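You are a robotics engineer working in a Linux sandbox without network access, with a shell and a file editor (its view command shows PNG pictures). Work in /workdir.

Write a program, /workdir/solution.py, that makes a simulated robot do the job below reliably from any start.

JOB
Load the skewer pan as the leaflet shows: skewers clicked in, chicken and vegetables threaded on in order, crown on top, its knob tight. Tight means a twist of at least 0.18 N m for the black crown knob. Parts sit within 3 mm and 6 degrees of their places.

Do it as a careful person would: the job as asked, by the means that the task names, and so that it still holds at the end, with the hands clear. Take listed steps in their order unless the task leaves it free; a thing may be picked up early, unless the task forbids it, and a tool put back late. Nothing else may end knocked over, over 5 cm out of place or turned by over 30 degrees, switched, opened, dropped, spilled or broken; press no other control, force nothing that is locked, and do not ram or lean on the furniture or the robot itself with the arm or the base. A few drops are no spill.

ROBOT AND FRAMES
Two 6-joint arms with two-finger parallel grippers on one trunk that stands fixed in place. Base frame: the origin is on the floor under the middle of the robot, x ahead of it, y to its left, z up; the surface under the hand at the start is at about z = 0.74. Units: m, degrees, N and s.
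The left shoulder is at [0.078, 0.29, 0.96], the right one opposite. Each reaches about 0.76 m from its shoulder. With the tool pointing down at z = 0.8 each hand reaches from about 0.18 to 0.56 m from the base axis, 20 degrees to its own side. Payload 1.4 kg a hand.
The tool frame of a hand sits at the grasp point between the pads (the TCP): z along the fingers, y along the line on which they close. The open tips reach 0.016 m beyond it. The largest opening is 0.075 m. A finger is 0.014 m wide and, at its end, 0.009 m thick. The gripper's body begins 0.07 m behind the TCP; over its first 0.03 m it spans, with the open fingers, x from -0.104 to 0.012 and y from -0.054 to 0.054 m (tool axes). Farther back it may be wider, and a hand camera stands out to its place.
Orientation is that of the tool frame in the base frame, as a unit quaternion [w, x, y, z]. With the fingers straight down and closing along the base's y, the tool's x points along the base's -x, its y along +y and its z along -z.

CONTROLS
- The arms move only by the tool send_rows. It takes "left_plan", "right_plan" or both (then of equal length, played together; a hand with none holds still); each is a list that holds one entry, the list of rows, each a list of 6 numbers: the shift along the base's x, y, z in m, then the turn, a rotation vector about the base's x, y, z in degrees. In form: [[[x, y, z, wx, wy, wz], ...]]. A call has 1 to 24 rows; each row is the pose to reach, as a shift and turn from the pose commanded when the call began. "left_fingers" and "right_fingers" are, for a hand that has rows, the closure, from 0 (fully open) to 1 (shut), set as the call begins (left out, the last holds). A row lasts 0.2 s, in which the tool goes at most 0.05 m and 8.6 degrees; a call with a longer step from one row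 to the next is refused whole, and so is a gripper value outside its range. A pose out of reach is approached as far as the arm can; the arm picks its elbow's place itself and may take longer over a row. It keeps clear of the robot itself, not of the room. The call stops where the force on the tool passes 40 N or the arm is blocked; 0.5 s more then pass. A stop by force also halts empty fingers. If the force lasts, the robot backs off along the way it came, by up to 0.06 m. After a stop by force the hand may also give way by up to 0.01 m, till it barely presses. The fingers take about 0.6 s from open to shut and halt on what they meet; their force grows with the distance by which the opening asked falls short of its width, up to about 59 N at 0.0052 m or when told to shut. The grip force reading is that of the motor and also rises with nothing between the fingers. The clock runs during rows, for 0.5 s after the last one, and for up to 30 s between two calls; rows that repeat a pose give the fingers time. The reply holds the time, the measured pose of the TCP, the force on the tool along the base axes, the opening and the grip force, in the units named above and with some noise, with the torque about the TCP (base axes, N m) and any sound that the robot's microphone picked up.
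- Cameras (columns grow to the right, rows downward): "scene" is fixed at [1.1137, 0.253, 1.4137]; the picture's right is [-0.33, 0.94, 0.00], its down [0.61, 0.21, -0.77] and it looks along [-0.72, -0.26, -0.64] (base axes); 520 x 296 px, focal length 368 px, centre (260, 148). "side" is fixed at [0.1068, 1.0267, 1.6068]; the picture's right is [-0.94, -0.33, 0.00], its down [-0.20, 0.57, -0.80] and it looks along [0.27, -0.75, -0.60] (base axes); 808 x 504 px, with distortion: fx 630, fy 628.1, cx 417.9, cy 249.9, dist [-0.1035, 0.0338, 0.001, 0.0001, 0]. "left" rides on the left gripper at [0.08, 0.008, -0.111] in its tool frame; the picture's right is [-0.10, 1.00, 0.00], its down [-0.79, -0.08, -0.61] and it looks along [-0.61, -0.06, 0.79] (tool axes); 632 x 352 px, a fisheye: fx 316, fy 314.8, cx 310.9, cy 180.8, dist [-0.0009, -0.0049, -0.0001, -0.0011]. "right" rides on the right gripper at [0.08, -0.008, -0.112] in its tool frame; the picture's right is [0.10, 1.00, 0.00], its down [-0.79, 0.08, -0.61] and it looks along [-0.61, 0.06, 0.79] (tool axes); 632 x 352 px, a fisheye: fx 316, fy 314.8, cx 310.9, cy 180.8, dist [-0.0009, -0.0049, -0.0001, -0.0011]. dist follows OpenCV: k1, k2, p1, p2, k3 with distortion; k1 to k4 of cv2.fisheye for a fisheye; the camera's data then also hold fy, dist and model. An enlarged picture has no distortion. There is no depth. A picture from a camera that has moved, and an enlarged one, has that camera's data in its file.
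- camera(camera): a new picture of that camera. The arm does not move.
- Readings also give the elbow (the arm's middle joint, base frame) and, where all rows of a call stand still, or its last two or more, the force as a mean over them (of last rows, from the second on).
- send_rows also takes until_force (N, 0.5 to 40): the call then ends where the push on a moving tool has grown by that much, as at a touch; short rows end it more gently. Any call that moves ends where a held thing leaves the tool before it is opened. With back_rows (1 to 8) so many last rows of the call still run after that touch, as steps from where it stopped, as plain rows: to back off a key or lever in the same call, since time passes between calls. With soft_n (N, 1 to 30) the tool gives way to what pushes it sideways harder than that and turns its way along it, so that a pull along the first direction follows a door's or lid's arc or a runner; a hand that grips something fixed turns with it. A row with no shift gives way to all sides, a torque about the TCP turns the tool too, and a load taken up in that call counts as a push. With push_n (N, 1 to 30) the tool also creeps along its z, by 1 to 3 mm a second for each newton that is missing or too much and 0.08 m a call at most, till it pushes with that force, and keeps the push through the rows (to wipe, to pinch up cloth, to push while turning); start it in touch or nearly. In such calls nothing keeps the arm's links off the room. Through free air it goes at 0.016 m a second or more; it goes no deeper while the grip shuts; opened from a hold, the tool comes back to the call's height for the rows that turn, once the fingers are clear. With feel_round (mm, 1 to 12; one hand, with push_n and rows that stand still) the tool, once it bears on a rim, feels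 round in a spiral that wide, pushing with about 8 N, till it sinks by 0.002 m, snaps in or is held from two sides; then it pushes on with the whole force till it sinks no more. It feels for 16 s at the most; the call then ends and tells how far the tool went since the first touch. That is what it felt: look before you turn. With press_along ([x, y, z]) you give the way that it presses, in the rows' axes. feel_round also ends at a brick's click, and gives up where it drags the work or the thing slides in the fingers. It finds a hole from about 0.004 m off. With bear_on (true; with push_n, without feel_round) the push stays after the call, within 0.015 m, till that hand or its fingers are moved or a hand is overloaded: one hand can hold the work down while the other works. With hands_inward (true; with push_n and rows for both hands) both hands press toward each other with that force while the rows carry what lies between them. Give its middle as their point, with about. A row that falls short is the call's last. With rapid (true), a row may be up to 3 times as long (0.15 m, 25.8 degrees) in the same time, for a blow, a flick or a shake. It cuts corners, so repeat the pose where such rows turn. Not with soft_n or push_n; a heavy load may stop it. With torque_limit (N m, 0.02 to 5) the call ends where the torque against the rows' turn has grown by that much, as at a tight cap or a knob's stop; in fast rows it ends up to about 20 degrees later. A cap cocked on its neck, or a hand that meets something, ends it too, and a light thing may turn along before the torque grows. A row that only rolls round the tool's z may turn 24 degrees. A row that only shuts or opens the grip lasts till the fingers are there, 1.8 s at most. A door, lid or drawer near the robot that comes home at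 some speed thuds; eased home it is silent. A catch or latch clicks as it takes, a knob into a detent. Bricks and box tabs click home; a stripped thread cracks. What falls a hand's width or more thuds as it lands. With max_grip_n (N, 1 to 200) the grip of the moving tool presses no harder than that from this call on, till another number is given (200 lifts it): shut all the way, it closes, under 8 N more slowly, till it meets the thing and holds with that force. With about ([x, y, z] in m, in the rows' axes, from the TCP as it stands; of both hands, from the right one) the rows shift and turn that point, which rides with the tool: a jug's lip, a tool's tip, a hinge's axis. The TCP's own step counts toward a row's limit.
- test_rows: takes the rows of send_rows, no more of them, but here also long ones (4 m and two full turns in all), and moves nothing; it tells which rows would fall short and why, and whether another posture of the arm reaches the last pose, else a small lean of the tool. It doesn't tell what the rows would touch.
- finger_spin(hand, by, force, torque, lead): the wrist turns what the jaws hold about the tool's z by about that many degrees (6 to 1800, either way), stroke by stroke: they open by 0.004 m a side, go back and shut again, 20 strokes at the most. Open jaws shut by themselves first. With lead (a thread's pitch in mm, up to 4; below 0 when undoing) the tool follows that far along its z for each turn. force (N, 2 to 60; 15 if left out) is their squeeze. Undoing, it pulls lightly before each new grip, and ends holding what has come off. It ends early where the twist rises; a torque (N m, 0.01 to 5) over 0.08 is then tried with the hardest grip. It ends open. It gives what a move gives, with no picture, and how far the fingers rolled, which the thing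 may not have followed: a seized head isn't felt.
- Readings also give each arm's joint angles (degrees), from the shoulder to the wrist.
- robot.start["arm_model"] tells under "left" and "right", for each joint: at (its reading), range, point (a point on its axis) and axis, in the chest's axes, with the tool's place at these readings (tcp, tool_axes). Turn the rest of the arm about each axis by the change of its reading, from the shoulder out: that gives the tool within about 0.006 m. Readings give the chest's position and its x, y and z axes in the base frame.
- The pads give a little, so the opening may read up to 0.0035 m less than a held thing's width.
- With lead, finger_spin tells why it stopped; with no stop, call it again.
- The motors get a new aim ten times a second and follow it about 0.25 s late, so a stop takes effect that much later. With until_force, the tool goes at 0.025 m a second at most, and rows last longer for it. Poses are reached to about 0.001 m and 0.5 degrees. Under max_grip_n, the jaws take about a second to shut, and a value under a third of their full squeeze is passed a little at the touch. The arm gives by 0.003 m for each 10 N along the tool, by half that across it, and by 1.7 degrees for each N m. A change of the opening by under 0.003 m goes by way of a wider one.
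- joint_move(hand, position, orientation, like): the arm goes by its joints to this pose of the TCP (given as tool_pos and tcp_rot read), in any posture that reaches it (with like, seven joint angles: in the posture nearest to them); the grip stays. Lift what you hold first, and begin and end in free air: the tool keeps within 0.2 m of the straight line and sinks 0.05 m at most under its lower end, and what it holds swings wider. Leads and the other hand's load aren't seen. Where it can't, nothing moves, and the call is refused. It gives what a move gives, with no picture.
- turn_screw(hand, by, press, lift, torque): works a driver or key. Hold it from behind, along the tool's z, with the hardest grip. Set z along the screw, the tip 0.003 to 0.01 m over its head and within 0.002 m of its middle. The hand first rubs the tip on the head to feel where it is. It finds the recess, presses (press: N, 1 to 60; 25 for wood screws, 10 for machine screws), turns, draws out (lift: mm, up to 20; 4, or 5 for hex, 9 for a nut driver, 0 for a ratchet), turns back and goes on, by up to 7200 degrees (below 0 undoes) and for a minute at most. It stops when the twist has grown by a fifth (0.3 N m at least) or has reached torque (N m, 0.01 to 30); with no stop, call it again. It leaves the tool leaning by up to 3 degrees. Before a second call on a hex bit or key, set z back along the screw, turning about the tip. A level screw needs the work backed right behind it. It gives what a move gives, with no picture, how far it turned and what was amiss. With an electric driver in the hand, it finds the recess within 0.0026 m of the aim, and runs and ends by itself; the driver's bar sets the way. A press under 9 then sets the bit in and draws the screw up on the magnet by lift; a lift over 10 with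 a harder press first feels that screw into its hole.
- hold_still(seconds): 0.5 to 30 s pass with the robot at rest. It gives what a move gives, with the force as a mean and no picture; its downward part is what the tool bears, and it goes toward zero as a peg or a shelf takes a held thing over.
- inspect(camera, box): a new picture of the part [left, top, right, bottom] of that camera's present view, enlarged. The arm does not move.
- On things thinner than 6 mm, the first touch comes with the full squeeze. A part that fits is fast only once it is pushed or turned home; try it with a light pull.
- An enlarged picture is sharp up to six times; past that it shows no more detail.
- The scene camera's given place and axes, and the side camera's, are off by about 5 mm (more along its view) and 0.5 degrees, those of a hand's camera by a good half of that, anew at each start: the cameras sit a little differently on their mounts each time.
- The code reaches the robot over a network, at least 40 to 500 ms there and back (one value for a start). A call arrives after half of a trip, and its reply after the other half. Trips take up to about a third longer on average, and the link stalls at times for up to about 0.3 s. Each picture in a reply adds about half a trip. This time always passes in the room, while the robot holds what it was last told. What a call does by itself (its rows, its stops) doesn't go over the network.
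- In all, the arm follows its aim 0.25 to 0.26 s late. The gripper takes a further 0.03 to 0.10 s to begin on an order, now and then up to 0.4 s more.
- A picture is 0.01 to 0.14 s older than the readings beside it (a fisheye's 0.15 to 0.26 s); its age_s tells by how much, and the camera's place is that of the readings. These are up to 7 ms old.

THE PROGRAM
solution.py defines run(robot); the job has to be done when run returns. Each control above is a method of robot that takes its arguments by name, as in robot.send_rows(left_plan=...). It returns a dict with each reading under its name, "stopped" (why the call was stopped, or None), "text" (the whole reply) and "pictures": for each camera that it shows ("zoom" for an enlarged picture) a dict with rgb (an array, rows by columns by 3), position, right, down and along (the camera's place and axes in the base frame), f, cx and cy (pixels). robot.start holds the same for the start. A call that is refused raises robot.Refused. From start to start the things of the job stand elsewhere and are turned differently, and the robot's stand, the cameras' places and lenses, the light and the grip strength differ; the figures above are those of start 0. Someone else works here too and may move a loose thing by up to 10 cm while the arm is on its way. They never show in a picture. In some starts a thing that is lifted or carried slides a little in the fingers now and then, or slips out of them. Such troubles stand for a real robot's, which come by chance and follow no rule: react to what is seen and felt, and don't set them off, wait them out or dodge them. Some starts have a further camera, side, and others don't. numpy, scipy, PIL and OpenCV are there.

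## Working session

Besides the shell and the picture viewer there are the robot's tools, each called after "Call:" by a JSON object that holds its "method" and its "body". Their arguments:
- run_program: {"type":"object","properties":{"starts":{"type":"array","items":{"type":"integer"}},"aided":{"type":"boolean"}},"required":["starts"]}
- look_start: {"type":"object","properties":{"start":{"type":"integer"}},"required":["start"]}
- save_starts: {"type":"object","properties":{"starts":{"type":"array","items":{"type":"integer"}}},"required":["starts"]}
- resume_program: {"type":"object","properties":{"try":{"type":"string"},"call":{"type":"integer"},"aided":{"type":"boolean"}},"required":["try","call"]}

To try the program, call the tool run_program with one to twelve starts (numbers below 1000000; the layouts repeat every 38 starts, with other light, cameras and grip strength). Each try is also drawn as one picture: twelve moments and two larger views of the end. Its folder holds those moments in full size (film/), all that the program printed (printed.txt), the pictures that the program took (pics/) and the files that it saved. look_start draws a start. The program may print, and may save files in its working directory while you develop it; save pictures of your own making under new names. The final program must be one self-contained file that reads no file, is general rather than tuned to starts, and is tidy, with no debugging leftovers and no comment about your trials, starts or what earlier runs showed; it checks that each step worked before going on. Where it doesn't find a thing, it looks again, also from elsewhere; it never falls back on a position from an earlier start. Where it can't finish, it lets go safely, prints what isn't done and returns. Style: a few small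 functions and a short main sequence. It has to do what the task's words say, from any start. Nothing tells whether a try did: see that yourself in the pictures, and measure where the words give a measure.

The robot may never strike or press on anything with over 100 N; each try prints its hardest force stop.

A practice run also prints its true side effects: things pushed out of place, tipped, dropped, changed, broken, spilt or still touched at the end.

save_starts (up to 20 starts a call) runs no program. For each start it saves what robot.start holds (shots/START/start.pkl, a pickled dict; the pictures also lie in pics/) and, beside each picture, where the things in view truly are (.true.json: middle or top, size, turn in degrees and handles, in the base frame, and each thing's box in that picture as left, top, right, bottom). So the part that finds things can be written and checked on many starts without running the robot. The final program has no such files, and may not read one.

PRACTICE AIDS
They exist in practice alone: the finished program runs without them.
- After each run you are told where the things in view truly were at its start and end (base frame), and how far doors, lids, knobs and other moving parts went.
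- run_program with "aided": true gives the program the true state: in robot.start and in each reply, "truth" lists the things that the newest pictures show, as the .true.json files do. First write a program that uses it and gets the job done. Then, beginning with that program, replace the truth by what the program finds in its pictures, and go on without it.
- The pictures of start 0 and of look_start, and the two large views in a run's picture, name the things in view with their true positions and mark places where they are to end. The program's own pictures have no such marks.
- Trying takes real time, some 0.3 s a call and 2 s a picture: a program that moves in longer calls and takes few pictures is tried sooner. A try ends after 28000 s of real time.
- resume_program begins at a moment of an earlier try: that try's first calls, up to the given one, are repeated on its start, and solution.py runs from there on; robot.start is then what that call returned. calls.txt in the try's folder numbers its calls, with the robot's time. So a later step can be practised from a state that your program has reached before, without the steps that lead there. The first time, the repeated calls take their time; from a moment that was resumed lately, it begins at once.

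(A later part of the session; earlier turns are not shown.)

```bash
cd /workdir; cat src/d_shapes.py src/e_find.py src/f_search.py
```

```text
# ---------------------------------------------------------------- shapes of the parts

ORIGIN = np.zeros(3)
RIM, SOCKET_TOP, SHOULDER, STUD_TOP = 0.020, 0.0295, 0.135, 0.163
SOCKETS = 0.062 * towards(np.array([-30.0, 90.0, 210.0]))
PAN_DISCS = [(0, 0.1), (0.11, 0.019), (0.13, 0.019), (0.15, 0.019)]
SPIGOT, COLLAR, SKEWER, CONE = 0.019, 0.003, 0.128, 0.012
BLOCK_TOP, PIECE, HUB, KNOB = 0.029, 0.022, 0.018, 0.024
THREAD = 0.006
BOARD = np.array([0.115, 0.15, 0.01])
BLOCK_HOLES = np.array([[0, -0.045, 0], [0, 0, 0], [0, 0.045, 0]])
# Radius of the cut face, largest radius, and height of the rounding between them.
FOOD = {"squash": (0.0183, 0.0243, 0.007), "courgette": (0.0205, 0.022, 0.0013),
        "chicken": (0.0177, 0.0201, 0.005), "carrot": (0.0155, 0.017, 0.0013)}
# The leaflet's layers from the bottom up, for the sockets in their order.
LAYERS = [("courgette", "squash", "chicken"), ("chicken", "carrot", "courgette"),
          ("carrot", "courgette", "squash"), ("squash", "chicken", "carrot")]


def shifted(edges, by):
    return edges + [by, ORIGIN]


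def in_sight(edges, eye, columns):
    """The edge samples that none of the upright cylinders (centre of the top, radius, height) covers."""
    for top, radius, height in columns:
        rays = eye - edges[:, 0]
        share = np.sum((top - edges[:, 0]) * rays * FLAT, 1) / length(rays * FLAT) ** 2
        low, high = ((top[2] - depth - edges[:, 0, 2]) / np.maximum(rays[:, 2], 1e-6) for depth in (height, 0))
        nearest = edges[:, 0] + np.clip(share, np.maximum(low, 0), high)[:, None] * rays
        edges = edges[(high < 1e-6) | (length((nearest - top) * FLAT) > radius)]
    return edges


def shaft_shape(eye, low=COLLAR):
    return np.vstack([flanks(eye, ORIGIN, [(0.003, low + 0.008), (0.003, SKEWER - CONE)], int((0.125 - low) / 0.007)),
                      flanks(eye, ORIGIN, [(0.003, SKEWER - CONE), (0.0005, SKEWER)], 4)])


def skewer_shape(eye):
    """A skewer, from the underside of its collar."""
    collar = in_sight(ring(UP * COLLAR, 0.011, 30), eye, [(UP * SKEWER, 0.0035, SKEWER)])
    return np.vstack([collar, shaft_shape(eye)])


def rim_shape(eye):
    """The inner edge of the rim, which shows best, and the outer one."""
    return np.vstack([ring(UP * RIM, 0.0957, 40), ring(UP * RIM, 0.1, 20)])


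def handle_shape(eye):
    """The pan's handle, which lies along x."""
    corners = np.array([[0.104, 0.013, 0.022], [0.164, 0.013, 0.022], [0.164, -0.013, 0.022], [0.104, -0.013, 0.022]])
    return np.vstack([line(*corners[k:k + 2], 12 - 6 * (k % 2)) for k in range(3)])


def pan_shape(eye, stacks, crowned):
    """The pan with its handle along x; stacks tells for each socket how many pieces it holds, -1 if no skewer."""
    parts, columns = [rim_shape(eye), flanks(eye, ORIGIN, [(0.006, 0.03), (0.006, SHOULDER)], 12)], [(UP * SHOULDER, 0.005, SHOULDER)]
    if crowned:
        parts.append(shifted(crown_shape(eye - UP * SHOULDER), UP * SHOULDER))
        columns += [(UP * (SHOULDER + HUB), 0.012, HUB), (UP * (SHOULDER + HUB + KNOB), 0.008, KNOB)]
    else:
        parts += [ring(UP * SHOULDER, 0.006, 10), ring(UP * STUD_TOP, 0.002, 6),
                  flanks(eye, ORIGIN, [(0.003, SHOULDER + 0.005), (0.003, STUD_TOP - 0.003)], 5)]
    for socket, count in zip(SOCKETS + UP * SOCKET_TOP, stacks):
        if count < 0:
            parts += [ring(socket, 0.01, 24), ring(socket, 0.0045, 8)]
        elif count == 0:
            parts.append(shifted(skewer_shape(eye - socket), socket))
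        else:
            parts.append(shifted(shaft_shape(eye - socket, COLLAR + PIECE * count), socket))
            columns.append((socket + UP * (COLLAR + PIECE * count), 0.025, PIECE * count))
    return in_sight(np.vstack(parts), eye, columns)


def rectangle(corner, count):
    corners = np.array([[1, 1, 1], [-1, 1, 1], [-1, -1, 1], [1, -1, 1]]) * corner
    return np.vstack([line(corners[k - 1], corners[k], int(count * corner[1 - k % 2])) for k in range(4)])


def block_shape(eye):
    return rectangle([0.025, 0.065, BLOCK_TOP], 320)


def board_shape(eye):
    return rectangle(BOARD, 140)


def crown_shape(eye):
    """The crown with its eyelets where the pan has its sockets."""
    parts = [ring(UP * HUB, 0.0125, 24), ring(UP * HUB, 0.0036, 8)]
    for eyelet in SOCKETS:
        out, level = unit(eyelet), UP * 0.004
        parts += [ring(eyelet + level, 0.009, 12, bearing(out) - 130, bearing(out) + 130), ring(eyelet + level, 0.004, 8)]
        parts += [line(0.016 * out + side, 0.052 * out + side, 6) for side in level + [[1], [-1]] * np.cross(UP, out) * 0.006]
    return in_sight(np.vstack(parts), eye, [(UP * HUB, 0.0125, HUB)])


def knob_shape(eye):
    """The knob's silhouette, with one of its six lobes along x."""
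    angles = np.arange(-3.0, 360, 6)
    outline = towards(angles) * (0.01595 + 0.00075 * np.cos(np.radians(6 * angles)))[:, None]
    edges = np.vstack([line(first, last, 1) for first, last in zip(outline, outline[1:])])
    edges[:, 0, 2] = KNOB - 0.0106 * (edges[:, 0] @ (eye * FLAT) > 0.0003)
    neck = in_sight(ring(ORIGIN, 0.0082, 8, bearing(eye) - 60, bearing(eye) + 60), eye, [(UP * KNOB, 0.017, 0.0106)])
    return np.vstack([edges, neck])


def face_shape(eye, kind):
    """The exact edges of a piece of food on the side towards the eye: its hole, and its cut face if that is round."""
    side, middle = np.sign(eye[2] - PIECE / 2), UP * PIECE / 2
    face = middle + side * middle
    bore = ring(face - side * UP * 0.0018, 0.0037, 12, bearing(eye) + 70, bearing(eye) + 290)
    return np.vstack([ring(face, 0.0055, 16), bore] + [ring(face, FOOD[kind][0], 30)] * (kind != "chicken"))


def edge_on(eye):
    """Whether the faces of a piece of food are seen at too flat an angle to be of use."""
    return abs(eye[2] - PIECE / 2) < PIECE / 2 + 0.12 * length(eye)


def food_shape(eye, kind):
    face, belly, rounding = FOOD[kind]
    profile = np.array([[face, PIECE], [belly, PIECE - rounding], [belly, rounding], [face, 0]])
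    out, sight = towards(np.arange(0, 360, 12.0)), unit(eye - UP * PIECE / 2)
    normals = unit(out * abs(sight[2]) - np.sign(sight[2]) * np.outer(out @ sight, UP))
    radius, height = profile[np.argmax(np.c_[length(normals * FLAT), normals[:, 2]] @ profile.T, 1)].T
    outline = np.stack([out * radius[:, None] + np.outer(height, UP), unit(np.cross(normals, sight))], 1)
    if edge_on(eye):
        return np.vstack([outline, flanks(eye, ORIGIN, profile[1:3], 7)])
    top = UP * PIECE * (sight[2] > 0)
    return np.vstack([outline, flanks(eye, ORIGIN, profile[1:3], 3), ring(top, 0.0042, 8),
                      ring(top, face, 12, bearing(eye) - 90, bearing(eye) + 90)])


class Part:
    """A loose part: its kind, the middle of its underside and its axes."""

    def __init__(self, kind, pos, rot=np.eye(3)):
        self.kind, self.pos, self.rot, self.support = kind, pos, rot, 0.0

    def shape(self, eye):
        if self.kind in FOOD:
            return food_shape(eye, self.kind)
        return {"skewer": skewer_shape, "block": block_shape, "board": board_shape, "crown": crown_shape,
                "knob": knob_shape}[self.kind](eye)

    def size(self):
        """Radius and height of what the fingers take hold of."""
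        if self.kind in FOOD:
            return FOOD[self.kind][1], PIECE
        return {"skewer": (0.003, SKEWER), "crown": (0.0125, HUB), "knob": (0.016, KNOB)}[self.kind]

    def middle(self):
        return self.pos + self.rot[:, 2] * self.size()[1] / 2

    def tilt(self, rot=np.eye(3)):
        """How far it is from upright, also if turned by rot; food is the same either way up."""
        up = rot[2] @ self.rot[:, 2]
        return np.degrees(np.arccos(min(abs(up) if self.kind in FOOD else up, 1)))

    def extent(self, rot=np.eye(3)):
        """How far it reaches above and below its middle, also if turned by rot."""
        (radius, height), tilt = self.size(), np.radians(self.tilt(rot))
        return radius * np.sin(tilt) + height / 2 * abs(np.cos(tilt))

    def columns(self):
        """Upright cylinders (centre of the top, radius) that enclose it."""
        if self.kind == "board":
            return []
        if self.kind == "block":
            return [(self.pos + self.rot @ [x, y, BLOCK_TOP], 0.018) for x in (-0.013, 0.013) for y in np.linspace(-0.053, 0.053, 5)]
        columns = [(self.middle() + UP * self.extent(), max(self.size()[0], 0.006))]
        return columns + [(self.pos + UP * 0.004, 0.071)] * (self.kind == "crown")


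def columns_of(parts):
    """Rows of x, y, top and radius: upright cylinders that enclose the parts."""
    return np.reshape([[*top, radius] for part in parts for top, radius in part.columns()], (-1, 4))


# ---------------------------------------------------------------- measuring

def sight_pan(job, arm, view, doubt=0.0005):
    """Correct the arm's calibration and the pan's place by a view; tells whether the pan was seen where expected."""
    q = arm.links() - arm.state[:6] - arm.skew

    def place(x):
        pos, axes = arm.camera(x[:18], q + x[18:])
        rot = view.axes @ axes.T
        return view.pos + rot @ (np.r_[x[15:17], TABLE] - pos), rot @ spin(x[17])

    cov = np.diag(np.square([0] * 15 + [doubt, doubt, 400 * doubt] + [0.1] * 6))
    cov[:18, :18] += arm.cov
    x, cov, support = fit(view, job.pan_shape, place, np.r_[arm.state, np.zeros(6)], cov)
    trace("pan", view, job.pan_shape, *place(x), support)
    if support > 0.33:
        arm.state, arm.skew, arm.cov = x[:18], x[18:], cov[:18, :18]
        view.pos, view.axes = arm.camera(arm.state, q + x[18:])
    return support > 0.33


def locate(view, shape, pos, rot, spread, detail=0.00025):
    """Position, axes and support of a shape near a guess; spread gives the doubt in m and in degrees."""
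    def place(x):
        return pos + x[:3], turn(np.radians(x[3:])) @ rot

    x, _, support = fit(view, shape, place, np.zeros(6), np.diag(np.square(spread)), detail)
    return (*place(x), support)


def measure(view, part, shift, tilt):
    """Bring a part's pose up to date, given how far it may be off in m and in degrees; tells whether it was seen."""
    spread = [shift, shift, min(shift, 0.005), tilt, tilt, 0.01]
    if part.kind in FOOD:
        tilts = [np.eye(3)] + [turn(0.4 * towards(angle)) for angle in range(0, 360, 60) if tilt > 10]
        fits = [locate(view, part.shape, part.pos, rot @ part.rot, spread, 0.0008) for rot in tilts]
        pos, rot, support = max(fits, key=lambda found: found[2] - 0.05 * (found is not fits[0]))
        trace(part.kind, view, part.shape, pos, rot, support)
        if not edge_on((view.pos - pos) @ rot):
            close = locate(view, lambda eye: face_shape(eye, part.kind), pos, rot, [0.0012] * 3 + [3, 3, 0.01])
            trace("face", view, lambda eye: face_shape(eye, part.kind), *close)
            pos, rot, support = *(close[:2] if close[2] > 0.4 else (pos, rot)), (support + close[2]) / 2
    else:
        spread[5] = 0.01 if part.kind == "skewer" else 3 + tilt
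        pos, rot, support = locate(view, part.shape, part.pos, part.rot, spread)
        trace(part.kind, view, part.shape, pos, rot, support)
    if support > 0.35:
        part.pos, part.rot, part.support = pos, rot, support
    return support > 0.35


def measure_held(arm, view):
    """Measure how the part sits in the fingers, in which it may have slid or turned, and leave it out of the view."""
    (pos, rot), held = arm.pose(), arm.held
    part, pads = Part(held.kind, pos + rot @ held.pos, rot @ held.rot), pos + PADS * rot[:, 2]
    if not measure(view, part, 0.0015, 2) or part.support < 0.75 * held.support:
        axes = [rot[:, 1]] + [part.rot[:, 2]] * (held.kind in ("crown", "knob"))
        angles = np.arange(-84, 85, 12) if held.kind in FOOD else np.arange(-24, 25, 8)
        turns = [turn(axis * angle) for axis in axes for angle in np.radians(angles)]
        guesses = [Part(held.kind, pads + change @ (part.pos - pads), change @ part.rot) for change in turns]
        part = max([part] + [guess for guess in guesses if measure(view, guess, 0.004, 4)], key=lambda guess: guess.support)
    if part.support < 0.45:
        raise Trouble("the %s is not seen in the fingers" % held.kind)
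    held.pos, held.rot = (part.pos - pos) @ rot, rot.T @ part.rot
    held.support = max(held.support, part.support)
    hide_held(arm, view)


def hide_held(arm, view):
    (pos, rot), held = arm.pose(), arm.held
    radius, height = held.size()
    bodies = [(radius, [UP * -SPIGOT * (held.kind == "skewer"), UP * height])]
    bodies += [(0.011, [ORIGIN, UP * COLLAR])] * (held.kind == "skewer")
    bodies += [(0.009, [ORIGIN, eyelet + UP * 0.004]) for eyelet in SOCKETS if held.kind == "crown"]
    for radius, ends in bodies:
        corners = np.vstack([ring(end, radius + 0.001, 12)[:, 0] for end in ends])
        view.hide((corners @ held.rot.T + held.pos) @ rot.T + pos)


def viewpoint(arm, point, rot, height, above=14):
    """The pose at that height from which the camera sees the point that many degrees above its picture's middle."""
    lens, sight = rot @ arm.mount[0], rot @ turn([0, np.radians(above - 37.6), 0]) @ UP
    return at_height(point - lens + sight * (height + lens[2] - point[2]) / min(sight[2], -0.3), height), rot


# ---------------------------------------------------------------- searching

CELL = 0.002
# Height of the outline to search for, the turn after which it repeats, and the radius of a close look.
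HARDWARE = {"board": (BOARD[2], 180, None), "block": (BLOCK_TOP, 180, 0.08), "crown": (0.004, 120, 0.08),
            "knob": (KNOB, 60, 0.03)}
# Radius and depth under its top of the rings on which a piece of food shows its colours.
TINT_RINGS = [(0.007, 0), (0.011, 0), (0.015, 0.002), (0.018, 0.006), (0.021, 0.008)]


def blurred(image, width):
    return cv2.blur(image.astype(np.float32), (int(width / CELL) | 1,) * 2)


class Chart:
    """A view redrawn as a map of a level plane, as far as the camera looks down steeply on it."""

    def __init__(self, view, height, reach=0.36):
        steps = np.arange(-reach, reach, CELL)
        self.points = at_height(view.pos, TABLE + height) + np.stack(np.meshgrid(steps, steps, 0), -1)[:, :, 0]
        pixels = view.pixels(self.points)
        self.clear = sample(view.clear, pixels) * (length((self.points - view.pos) * FLAT) < reach)
        self.rgb, self.height = sample(view.rgb, pixels).astype(np.float32), height
        self.grey = np.median(self.rgb[self.clear > 0.5], 0) + 1
        even = (self.rgb / self.grey).astype(np.float32)
        self.light = even.max(-1)
        self.colour = np.ptp(even, axis=-1) / (self.light + 0.3) * self.clear
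        soft = cv2.GaussianBlur(np.sqrt(self.rgb * 128), (0, 0), 0.8)
        self.slopes = [cv2.Sobel(soft, -1, dx, 1 - dx) * 0.25 for dx in (1, 0)]
        self.rough = length(np.dstack(self.slopes))

    def peaks(self, score, least, count):
        """The cells of the highest local maxima."""
        rows, columns = np.nonzero((score >= cv2.dilate(score, np.ones((15, 15)))) & (score > least))
        return sorted(zip(rows, columns), key=lambda cell: -score[cell])[:count]

    def matches(self, shape, period, weight, least):
        """The likeliest poses of a shape that repeats after period degrees, where the weight allows it."""
        edges, (gx, gy), size, maps = shape(UP + 0.001), self.slopes, len(self.clear), []
        edges = edges[np.abs(edges[:, 0, 2] - self.height) < 0.005]
        for nx, ny, _ in towards(np.arange(90.0, 270, 15)).astype(np.float32):
            across = np.maximum(length(gx * nx + gy * ny) - 1.5 * length(gy * nx - gx * ny), 0)
            maps.append(np.pad(cv2.dilate(across / (across + 8) * self.clear, np.ones((2, 2))), 100))
        best, angles = 0 * self.clear, 0 * self.clear
        for angle in np.arange(0, period, 0.25 / length(edges[:, 0] * FLAT).max()):
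            spots, ways = (edges @ spin(angle).T).transpose(1, 2, 0)
            cells = zip(np.rint(bearing(ways) / 15).astype(int) % 12, *np.rint(spots[:2] / CELL).astype(int) + 100)
            score = sum(maps[way][y:y + size, x:x + size] for way, x, y in cells) / len(edges) * np.clip(weight, 0, 1)
            best, angles = np.maximum(best, score), np.where(score > best, angle, angles)
        trace_peaks(self, shape, best)
        return [(at_height(self.points[cell], TABLE), spin(angles[cell])) for cell in self.peaks(best, least, 2)]

    def holes(self):
        """Where there are even, coloured discs with a dark middle."""
        def around(image, radius):
            return [np.roll(image, tuple(shift), (0, 1))
                    for shift in np.rint(towards(np.arange(0, 360, 30.0))[:, :2] * radius / CELL).astype(int)]

        rim = np.sort(around(cv2.blur(self.light * self.clear, (2, 2)), 0.01), 0)[1]
        depth = (rim - cv2.GaussianBlur(self.light, (0, 0), 0.7)) / (rim + 0.3) * self.clear
        colour = np.mean(around(self.colour, 0.01) + around(self.colour, 0.016), 0)
        return [self.points[cell] for cell in self.peaks(depth * np.minimum(colour / 0.07, 1), 0.24, 14)]


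def kind_of(view, top, grey):
    """Which food has its hole at this point, by its strongest tints; None if it is like none."""
    pixels = view.pixels(np.vstack([ring(top - UP * depth, radius, 24)[:, 0] for radius, depth in TINT_RINGS]))
    pixels = pixels[sample(view.clear, pixels) > 0.5]
    if len(pixels) < 40:
        return None
    red, yellow = np.percentile(-np.diff(np.log((sample(view.rgb, pixels) + 5.0) / grey ** 0.8)), 95, axis=0)
    trace_tint(red, yellow)
    if yellow < 0.24:
        return "chicken" if red > 0.14 else None
    if red < 0.2 and yellow < 0.8:
        return "courgette"
    return "squash" if yellow > 2.8 * red else "carrot"


def looks_like(view, part, grey):
    return kind_of(view, part.middle() + UP * PIECE / 2, grey) == part.kind


def spot_pan(job, view, *guesses):
    """The pan's position and, but for a third of a turn, its axes, if it is anywhere in the view."""
    def shape(eye):
        tops = [(socket + UP * (SOCKET_TOP + COLLAR + PIECE * (count - 1)), LAYERS[count - 1][index])
                for index, (socket, count) in enumerate(zip(SOCKETS, job.stacks)) if count > 0]
        return np.vstack([job.pan_shape(eye)] + [shifted(food_shape(eye - seat, kind), seat) for seat, kind in tops])

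    chart, fits = Chart(view, RIM), [(None, None, 0.4)]
    matches = chart.matches(rim_shape, 1, 1.5 * blurred((chart.light < 0.8) * chart.clear, 0.12), 0.22)
    for guess in [pos for pos, _ in matches] + list(guesses):
        pos, rot, support = locate(view, rim_shape, guess, np.eye(3), [0.012, 0.012, 0.008, 2, 2, 0.01])
        if support > 0.25:
            fits += [locate(view, shape, pos, rot @ spin(angle), [0.003] * 3 + [1.5, 1.5, 4])
                     for angle in job.right.state[17] + np.arange(-60, 60, 10)]
    pos, rot, support = max(fits, key=lambda found: found[2])
    if pos is not None: trace("spot", view, shape, pos, rot, support)
    return None if pos is None else (pos, rot)


def spot_food(job, arm, view):
    chart = Chart(view, PIECE + 0.005)
    arm.grey = chart.grey
    for top in chart.holes():
        if room_at(top, columns_of(job.loose("block", *FOOD))) > 0.008:
            close = arm.look(top, 0.04)
            part = Part(kind_of(close, top, arm.grey), top - UP * PIECE)
            if part.kind and measure(close, part, 0.003, 15) and part.support > 0.55 and part.tilt() < 38:
                job.parts.append(part)


def likeness(job, chart, kind):
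    """For each cell, whether the colours and the things already known allow it to be the middle of such a part."""
    if kind == "board":
        return 1.5 * blurred((chart.light > 1.15) * chart.clear, 0.1)
    weight = 8 * blurred(chart.colour, 0.04) - 0.4 if kind == "block" else 1.6 - 10 * blurred(chart.colour, 0.03)
    if kind == "knob":
        weight = np.min([weight, 2.2 - 1.5 * blurred(chart.light, 0.02), 1.8 - blurred(chart.rough, 0.014) / 6], 0)
    return weight * (room_at(chart.points, job.columns(*job.loose(kind))) > 0.008)


def spot_hardware(job, arm, view, kind):
    """Look for a part of which there is one, and keep the most convincing sighting."""
    (height, period, radius), best = HARDWARE[kind], max([0.42] + [part.support for part in job.loose(kind)])
    chart = Chart(view, height)
    for pos, rot in chart.matches(Part(kind, ORIGIN).shape, period, likeness(job, chart, kind), 0.35) if best < 0.7 else []:
        close = arm.look(pos + UP * height, radius) if radius else view
        for along in (0, -0.02, 0.02) if kind == "block" else (0,):
            part = Part(kind, pos + rot[:, 1] * along, rot)
            measure(close, part, 0.005 if kind == "block" else 0.003, 1)
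            part.support *= sample(close.clear, close.pixels(part.shape(UP + 0.001)[:, 0] @ part.rot.T + part.pos)).mean()
            if part.support > best:
                job.parts, best = [other for other in job.parts if other.kind != kind] + [part], part.support


def skewer_at(arm, hole):
    """The skewer that stands in a hole, if one is seen there."""
    part = Part("skewer", hole)
    return part if measure(arm.look(hole + UP * 0.05, 0.08), part, 0.002, 1) and part.support > 0.5 else None


def spot_skewers(job, arm, view):
    for block in job.loose("block") if job.missing()["skewer"] else []:
        for hole in block.pos + BLOCK_HOLES @ block.rot.T + UP * BLOCK_TOP:
            unknown = all(length((other.pos - hole) * FLAT) > 0.025 for other in job.loose("skewer"))
            if unknown and view.shows(hole) and (part := skewer_at(arm, hole)):
                job.parts.append(part)
```

```bash
cd /workdir; cat src/g_plan.py src/i_survey.py
```

```text
# ---------------------------------------------------------------- planning

EASY_REACH, PINCH = 0.51, 0.028
# Held by its rim the pan trails: it turns by the moment of the shift about its middle, over this radius squared.
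GYRATION = 0.0707
# The leans of the hand for work on the pan, and for handling at the limits of the reach as well.
WORKING_LEANS = (10, 15, 20, 5, 25, 0, 30, 35, -10, 40, 45)
LEANS = WORKING_LEANS + (-20, -25, -30, -35, 49, 52, 54)
# The edges of the box round the hand that the robot keeps away from its own body, in the tool frame.
GUARD = np.mgrid[0.021:1, -0.06:0.06:2j, -0.1:0.016:12j].reshape(3, -1).T


class Job:
    """The arms and what is known of the table."""

    def __init__(self, robot):
        self.right, self.left = Arm(robot, "right"), Arm(robot, "left")
        self.parts, self.stacks, self.mounted, self.surveys = [], [-1, -1, -1], [], 0
        self.current, self.sounds, self.places, self.botched = None, [[], [], []], [], []

    def attend(self, index):
        """Turn to a socket: what is heard from now on comes from its skewer."""
        self.current, self.right.heard = index, self.sounds[index]

    def clicked(self, index):
        return self.sounds[index][-1:] == ["snap"]

    def missing(self):
        """How many parts of each kind are still needed and not found."""
        needed = [layer[index] for index, count in enumerate(self.stacks) for layer in LAYERS[max(count, 0):]]
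        needed += ["skewer"] * self.stacks.count(-1) + [kind for kind in ("crown", "knob") if kind not in self.mounted]
        return Counter(needed) - Counter(part.kind for part in self.parts + [self.right.held] if part)

    def pan(self):
        return np.r_[self.right.state[15:17], TABLE], spin(self.right.state[17])

    def pan_shape(self, eye):
        return pan_shape(eye, self.stacks, "crown" in self.mounted)

    def socket(self, index):
        pos, rot = self.pan()
        return pos + rot @ SOCKETS[index] + UP * SOCKET_TOP

    def next_seat(self, index):
        return self.socket(index) + UP * (COLLAR + PIECE * self.stacks[index])

    def loose(self, *kinds):
        return [part for part in self.parts if part.kind in kinds]

    def without(self, *parts):
        """The job as it would be with these parts out of the way."""
        other = copy(self)
        other.parts = [part for part in self.parts if part not in parts]
        return other

    def on_table(self, points):
        """Which of the points lie between places where parts have been seen."""
        return Delaunay(self.places).find_simplex(points[..., :2]) >= 0

    def off_board(self, points):
        """How far the points are outside the board's edge."""
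        for board in self.loose("board"):
            beyond = np.abs((points - board.pos) @ board.rot)[..., :2] - BOARD[:2]
            return length(np.maximum(beyond, 0)) + np.minimum(beyond.max(-1), 0)
        return np.ones(points.shape[:-1])

    def columns(self, without=None):
        """Rows of x, y, top and radius: upright cylinders that enclose everything but the one part or stack."""
        pos, rot = self.pan()
        columns = [(pos + rot @ [reach, 0, RIM], radius) for reach, radius in PAN_DISCS]
        columns += [(pos + UP * STUD_TOP, 0.006)] + [(arm.base + UP * 1.05, 0.06) for arm in (self.left, self.right)]
        for index, count in enumerate(self.stacks):
            columns += [(self.socket(index) + UP * SKEWER * (count >= 0), 0.006), (self.socket(index), 0.011)]
            if count > 0 and index != without:
                columns.append((self.socket(index) + UP * (COLLAR + PIECE * count), 0.025))
        return np.vstack([[[*top, radius] for top, radius in columns],
                          columns_of(part for part in self.parts if part is not without)])


@lru_cache
def hand_points(gap):
    """Points on the fingers, the body, the motor and the camera, in the tool frame."""
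    points = []
    for z in np.linspace(-0.06, 0.016, 9):
        width = np.interp(z, [-0.052, -0.04, -0.02, 0, 0.016], [0.1, 0.07, 0.04, 0.02, 0.007])
        for y in gap / 2, gap / 2 + np.interp(z, [-0.06, 0, 0.016], [0.026, 0.011, 0.007]):
            points += [(x, side * y, z) for x in np.linspace(-width, 0.007, int(width / 0.009) + 2) for side in (-1, 1)]
    body = np.mgrid[-0.104:0.01:15j, -0.042:0.042:11j, -0.087:-0.067:2j].reshape(3, -1).T
    motor = [ring(np.array([-0.044, 0, z]), 0.032, 12)[:, 0] for z in (-0.11, -0.14, -0.17)]
    stalk = line([-0.01, 0, -0.114], [0.08, 0, -0.114], 11)[:, 0]
    camera = np.mgrid[-0.014:0.014:4j, -0.022:0.022:6j, -0.014:0.014:2j].reshape(3, -1).T @ turn([0, 0.656, 0])
    return np.vstack([points, body, *motor, stalk, camera + [0.09, 0, -0.122]])


def clearance(pos, rot, gap, columns, sight=None):
    """How far the hand stays from the cylinders, from the robot's beam and, but for the fingertips, from the table.

    With sight, a point, the cylinders must also keep clear of the camera's view of it.
    """
    local = hand_points(gap)
    points = local @ rot.T + pos
    x, _, z = np.vstack([points, GUARD @ rot.T + pos]).T
    beam = np.hypot(np.maximum(x - BEAM[0], 0), np.maximum(np.maximum(BEAM[1] - z, z - BEAM[2]), 0)).min()
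    room = min(np.interp(beam, [0.014, 0.024, 0.04], [0, 0.003, 0.015]), points[local[:, 2] < -0.03, 2].min() - TABLE - 0.008)
    if sight is not None:
        lens = pos + rot @ [0.08, 0, -0.112]
        points = np.vstack([points, np.linspace(lens, sight + 0.04 * unit(lens - sight), 20) + UP * 0.01])
    near = columns[length(columns[:, :2] - pos[:2]) < 0.19 + columns[:, 3]].T[..., None]
    x, y, z = points.T
    return np.maximum(np.hypot(x - near[0], y - near[1]) - near[3], z - near[2]).min(initial=room)


def grasp_point(part, rot):
    """Where the TCP takes hold of a part.

    A skewer is taken so far down that the camera sees its foot, and food at the limits of the reach with the very tips.
    """
    depth = np.interp(lean_of(rot), [20, 30, 40], [0.053, 0.06, 0.075])
    height = {"skewer": SKEWER - depth, "crown": 0.016, "knob": 0.0185}.get(part.kind, PIECE / 2)
    short = (part.kind in FOOD) * np.interp(lean_of(rot), [-20, -12, 46, 49], [0.0045, 0, 0, 0.0045])
    return part.pos + part.rot[:, 2] * height + UP * short - (PADS + short) * rot[:, 2]


def opening_for(part, rot=attitude(0, 0)):
    return min(2 * part.size()[0] + np.interp(lean_of(rot), [-20, -12], [0.018, 0.024]), OPENING)


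def approach(arm, part, rot):
    """The poses on the way to a part: to look at it, above it, and at it."""
    grasp, top = grasp_point(part, rot), part.middle()[2] + part.extent()
    above = grasp + way_out(rot) * (top + 0.035 - grasp[2])
    return [viewpoint(arm, part.pos + UP * 0.02, rot, top + 0.06, 18), (above, rot), (grasp, rot)]


def taking(job, arm, part):
    """A leg is a function that gives for an attitude the poses to reach and the room that they leave.

    This one takes a part: squarely, with no finger on the board's edge, and not in a way that has failed before.
    """
    def leg(rot):
        poses, gap = approach(arm, part, rot), opening_for(part, rot)
        rooms = [np.interp(abs(rot[:, 1] @ part.rot[:, 2]), [0.13, 0.25, 0.45], [0.015, 0.004, 0])]
        rooms += [0.002 for axes in botched if np.trace(axes.T @ rot) > 2.85]
        if job.off_board(part.pos) > 0.015:
            tips = poses[2][0] + np.array([[0, gap / 2 + 0.005, 0.012], [0, -gap / 2 - 0.005, 0.012]]) @ rot.T
            rooms.append(max(job.off_board(tips).min() - 0.004, 0.004))
        return poses, min(rooms + [clearance(*pose, gap, columns) for pose in poses[::2] if min(rooms) > 0])

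    columns = job.columns(without=part)
    botched = [rot for pos, rot in job.botched if length((pos - part.pos) * FLAT) < 0.025]
    return leg


def putting(job, part, seat, top, without=None):
    """The leg that brings a part down on a seat, with the TCP coming from the height top, and the seat in view."""
    def leg(rot):
        pos = grasp_point(Part(part.kind, seat), rot)
        poses = [(at_height(pos, top), rot), (pos, rot)]
        poses += [swung(seat, *pose, angle) for pose in poses for angle in (-30, 35) if part.kind == "knob"]
        room = clearance(pos, rot, opening_for(part) - 0.004, columns, seat)
        steepness = np.interp(lean_of(rot), [-20, -5, 30, 45], [0.006, 0.015, 0.015, 0.005])
        return poses, min(room, steepness)

    columns = job.columns(without)
    return leg


def clutching(job, hold, side=0.0, shift=ORIGIN, twist=0.0):
    """The leg that grips the pan or a skewer in it, so far to the side of hold, and then moves the pan."""
    def leg(rot):
        point = hold + side * rot[:, 1]
        pos, others = point - PADS * rot[:, 2], columns[length(columns[:, :2] - point[:2]) > columns[:, 3]]
        last = swung(middle + shift, pos + shift, rot, twist)
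        trail = np.cross(spin(twist / 2) @ (point - middle), shift)[2] / GYRATION ** 2
        room = np.interp(abs(trail - np.radians(twist)), [0.1, 0.3], [0.015, 0])
        room = room and min(room, clearance(pos, rot, PINCH, others), clearance(*last, PINCH, loose))
        return [(pos, rot), (pos + UP * 0.06, rot), last, (last[0] + UP * 0.04, last[1])], room

    middle, columns = job.pan()[0], job.columns()
    loose = columns[length(columns[:, :2] - middle[:2]) > 0.101]
    return leg


def best_heading(arm, point, lean, leg):
    """Of the attitudes with this lean, the one in which a leg is roomiest and well within reach; and its rating."""
    rated, best = [], (0.0, None)
    for swerve in np.arange(-105, 120, 15) - bearing(point - arm.base) % 15:
        rot = attitude(bearing(point - arm.base) + swerve, lean)
        poses, room = leg(rot)
        rated.append((min(room, 0.015) * (1 - 0.002 * abs(swerve)), swerve, rot, poses))
    for rating, _, rot, poses in sorted(rated, reverse=True):
        if rating > best[0]:
            postures = list(takewhile(lambda q: q is not None, (arm.solve(*pose, arm.middle, bend=27) for pose in poses)))
            rating *= len(postures) == len(poses) and np.interp(min(q[2] for q in postures), [27, 34, 54], [0.15, 0.2, 1])
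            best = (rating, rot) if rating > best[0] else best
    return best


def plan(arm, *stages, leans=LEANS):
    """The rating and the first attitude of the best way through stages, each a point and a leg.

    All stages lean alike, so that a part stays level. The attitude is None if there is no way.
    """
    best = 0.0003, None
    for lean in leans:
        found = []
        for point, leg in stages:
            if best[0] < 0.011 and all(rating > 1.15 * best[0] for rating, _ in found):
                found.append(best_heading(arm, point, lean, leg))
        if found and (rating := min(rating for rating, _ in found)) > 1.15 * best[0]:
            best = rating, found[0][1]
    return best


def best_take(job, part):
    """The rating and the attitude of the best way for either hand to take a part, and that hand's arm."""
    options = [(*plan(arm, (part.pos, taking(job, arm, part))), arm) for arm in (job.left, job.right)]
    return max(options, key=lambda option: option[0])


def room_at(points, columns):
    """How far each point is from the nearest cylinder, seen from above."""
    return (length(points[..., None, :2] - columns[:, :2]) - columns[:, 3]).min(-1, initial=1.0)


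def free_spots(job, part, goal, avoid=np.zeros((0, 4))):
    """Some places near a goal where the part can be laid flat."""
    grid = np.mgrid[BEAM[0] + 0.08:0.7:0.01, -0.5:0.5:0.01, TABLE:1].reshape(3, -1).T
    radius = 0.07 if part.kind == "crown" else 0.025
    room = room_at(grid, np.vstack([job.columns(part), avoid])) - radius
    usable, spots = (room > 0.02) & (np.abs(job.off_board(grid)) > radius + 0.012) & job.on_table(grid), []
    for spot in grid[usable][np.argsort((length(grid - goal) - 2 * np.minimum(room, 0.05))[usable])]:
        if len(spots) < 8 and all(length(spot - other) > 0.04 for other in spots):
            spots.append(spot + UP * BOARD[2] * (job.off_board(spot) < 0))
    return spots


def pan_track(job, shift, twist):
    """Cylinders that cover the ground which the pan and its handle sweep, in the order of the move."""
    pos, rot = job.pan()
    return np.array([[*(pos + shift * share + spin(twist * share) @ rot[:, 0] * reach), radius]
                     for share in np.linspace(0.2, 1, 7) for reach, radius in PAN_DISCS])


def remoteness(job, shift, twist):
    """How far beyond easy reach the pan would be after a move; a socket behind the post makes it worse."""
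    out = (job.pan()[0] + shift - job.right.base) * FLAT
    aside = (job.right.state[17] + twist + bearing(SOCKETS[0]) - bearing(out) + 60) % 120 - 60
    return np.interp(length(out) + 0.07 * (1 - abs(aside) / 60) - EASY_REACH, [0, 0.04, 1], [0, 0.04, 2])


def pan_moves(job):
    """The moves that bring the pan into easier reach, best first: shift, twist and the small parts in its way."""
    pos, small, fixed = job.pan()[0], job.loose("knob", *FOOD), columns_of(job.loose("block", "crown"))
    ways = towards(bearing(job.right.base - pos) + np.arange(-90, 91, 7.5))
    shifts = (np.arange(0.01, 0.22, 0.01)[:, None, None] * ways).reshape(-1, 3)
    shifts, moves, staying = shifts[job.on_table(pos + shifts + 0.05 * unit(shifts))], {}, remoteness(job, ORIGIN, 0) - 0.015
    for shift, twist in product(shifts, range(-45, 46, 15)):
        cost = remoteness(job, shift, twist) + 0.05 * length(shift) + 0.015 * (twist != 0) + 0.0002 * abs(twist)
        if length(shift) > 0.00085 * abs(twist) and cost < (best := moves.get(twist, [staying])[0]):
            track = pan_track(job, shift, twist)
            if (np.minimum(room_at(track, fixed), job.off_board(track[:, :3])) - track[:, 3]).min() > 0.008:
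                blockers = [part for part in small
                            if min(room_at(part.pos, track), room_at(part.pos, track[-4:]) - 0.015) < part.size()[0] + 0.012]
                if cost + 0.008 * len(blockers) < best:
                    moves[twist] = cost + 0.008 * len(blockers), shift, twist, blockers
    return [move[1:] for move in sorted(moves.values(), key=lambda move: move[0])]


def towing(job, shift, twist):
    """The rating, attitude and leg of the best hold for a move of the pan: by its post, or by its rim to turn it."""
    middle = job.pan()[0]
    holds = [(middle + UP * 0.013, side) for side in (-0.098, 0.098)] if twist else [(middle + UP * 0.118, 0.0)]
    legs = [clutching(job, *hold, shift, twist) for hold in holds]
    return max(((*plan(job.right, (middle, leg)), leg) for leg in legs), key=lambda option: option[0])


# ---------------------------------------------------------------- surveying

# Places of the left hand (x, y), its heading and its lean; the right hand's are mirrored.
OVERLOOKS = [(0.48, 0.28, -110, -25), (0.42, 0.08, -110, -20), (0.32, 0.2, -100, -25), (0.36, 0.42, -90, -25),
             (0.48, 0.12, 90, -25)]


def overlooks(job, arm):
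    """Take the camera over its half of the table, from other places in each survey, and yield the views."""
    side = np.sign(arm.base[1])
    for x, y, heading, lean in OVERLOOKS:
        pos = np.array([x, side * y, 1.05]) + 0.05 * min(job.surveys, 1) * towards(110.0 * job.surveys)
        arm.swing(raised(arm, *arm.pose(), 1.0), raised(arm, pos, attitude(side * heading, lean), 1.05))
        yield overview(arm)


def overview(arm):
    view = arm.look()
    if arm.held:
        hide_held(arm, view)
    return view


def calibrate(job, arm):
    """Learn from several views of the pan where the hand and its camera truly are; returns the views that show it."""
    arm.cov[:15, :15] += 0.2 * arm.first_cov[:15, :15]
    middle, views = np.r_[arm.state[15:17], TABLE], []
    for swerve, lean, height in (0, 10, 1.02), (-45, 0, 1.0), (-15, 30, 1.02), (45, 0, 1.0), (15, 20, 1.08), (0, 15, 1.0):
        poses = (viewpoint(arm, middle + UP * 0.03, attitude(bearing(middle - arm.base) + swerve, lean + more), height)
                 for more in range(0, 50, 5))
        postures = (arm.solve(pos, rot, arm.middle) for pos, rot in poses if length((pos - arm.base) * FLAT) > 0.2)
        q = next((q for q in postures if q is not None), None)
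        if q is not None:
            arm.swing(raised(arm, *arm.pose(), 0.99), q)
            view = overview(arm)
            if arm is job.right and not views and (found := spot_pan(job, view, middle)):
                arm.expect_pan(*found, 0.04)
            if (arm is job.left or views or found) and sight_pan(job, arm, view):
                views.append(view)
    arm.calibrated |= len(views) > 2
    return views


def find_pan(job):
    """Search for the pan, calibrate the right arm by it and tell by the handle which socket is which."""
    park(job.left)
    arm = job.right
    views = calibrate(job, arm) if arm.calibrated else []
    if len(views) < 3 and (found := next(filter(None, (spot_pan(job, view) for view in overlooks(job, arm))), None)):
        arm.expect_pan(*found, 0.04)
        views = calibrate(job, arm)
    if len(views) < 3:
        raise Trouble("the pan is not found")
    pos, rot = job.pan()
    votes = [sum(locate(view, handle_shape, pos, rot @ spin(third), [0.002] * 3 + [0.1, 0.1, 1])[2] for view in views)
             for third in (0, 120, 240)]
    trace_arm(job.right, "votes %s" % np.round(votes, 1))
    arm.state[17] += 120 * np.argmax(np.add(votes, [max(job.stacks) >= 0, 0, 0]))


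def scan(job, arm):
    """Look over one half of the table for loose parts."""
    park(job.left if arm is job.right else job.right)
    if not arm.calibrated:
        arm.expect_pan(*job.pan(), 0.002)
        travel(arm, arm.base + [0.25, -0.15, 1.04], attitude(-35, 10))
        calibrate(job, arm)
    for view in overlooks(job, arm):
        for index, count in enumerate(job.stacks):
            if count > 0:
                view.hide(np.vstack([ring(job.socket(index) + UP * z, 0.028, 12)[:, 0] for z in (0, 0.005 + PIECE * count)]))
        spot_hardware(job, arm, view, "block")
        if min(job.stacks) < len(LAYERS):
            spot_food(job, arm, view)
        for kind in "board", "crown", "knob":
            if kind not in job.mounted:
                spot_hardware(job, arm, view, kind)
        spot_skewers(job, arm, view)


def piece_seated(job, index):
    """Whether the next piece of a skewer is seen in its place."""
    piece, seat = Part(LAYERS[job.stacks[index]][index], job.next_seat(index)), job.next_seat(index)
    view = job.right.look(seat + UP * 0.015, 0.045)
    seen = measure(view, piece, 0.002, 2) and piece.support > 0.45 and length(piece.pos - seat) < 0.005
    trace_arm(job.right, "seated %s %.2f %s" % (seen, piece.support, (piece.pos - seat) * 1000))
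    return seen


def visit(job, point):
    """Take the right hand's camera to several views of a point in the pan, pausing at each."""
    arm = job.right
    for swerve in 0, -40, 40:
        poses = (viewpoint(arm, point, attitude(bearing(point - arm.base) + swerve, lean), 0.95) for lean in range(0, 50, 5))
        for pose in islice((pose for pose in poses if arm.solve(*pose, arm.middle) is not None), 1):
            travel(arm, *pose)
            if sight_pan(job, arm, arm.look(), 0.001):
                yield


def review(job, index):
    """See what has come of the unfinished work at a socket."""
    if job.stacks[index] > 0 or job.stacks[index] == 0 and job.clicked(index):
        job.stacks[index] += job.stacks[index] < len(LAYERS) and any(
            piece_seated(job, index) for _ in visit(job, job.next_seat(index)))
    elif any(skewer_at(job.right, job.socket(index)) for _ in visit(job, job.socket(index))):
        job.stacks[index] = 0
    else:
        job.stacks[index], job.sounds[index][:] = -1, []


def survey(job):
    """Find the pan, free the hands and find all the loose parts anew."""
    find_pan(job)
    if job.right.held and job.right.held.kind == "skewer":
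        return
    if job.current is not None and not job.right.held:
        review(job, job.current)
    job.current = None
    for arm in job.right, job.left:
        if arm.held:
            put_aside(job, arm)
    job.parts = job.loose("board")
    for count, arm in enumerate([job.right, job.left] * 2):
        if job.missing() or count == 1 and min(job.stacks) < len(LAYERS):
            job.surveys += count == 2
            scan(job, arm)
    job.places += [job.pan()[0][:2]] + [part.pos[:2] for part in job.parts]
    trace_parts(job)
```

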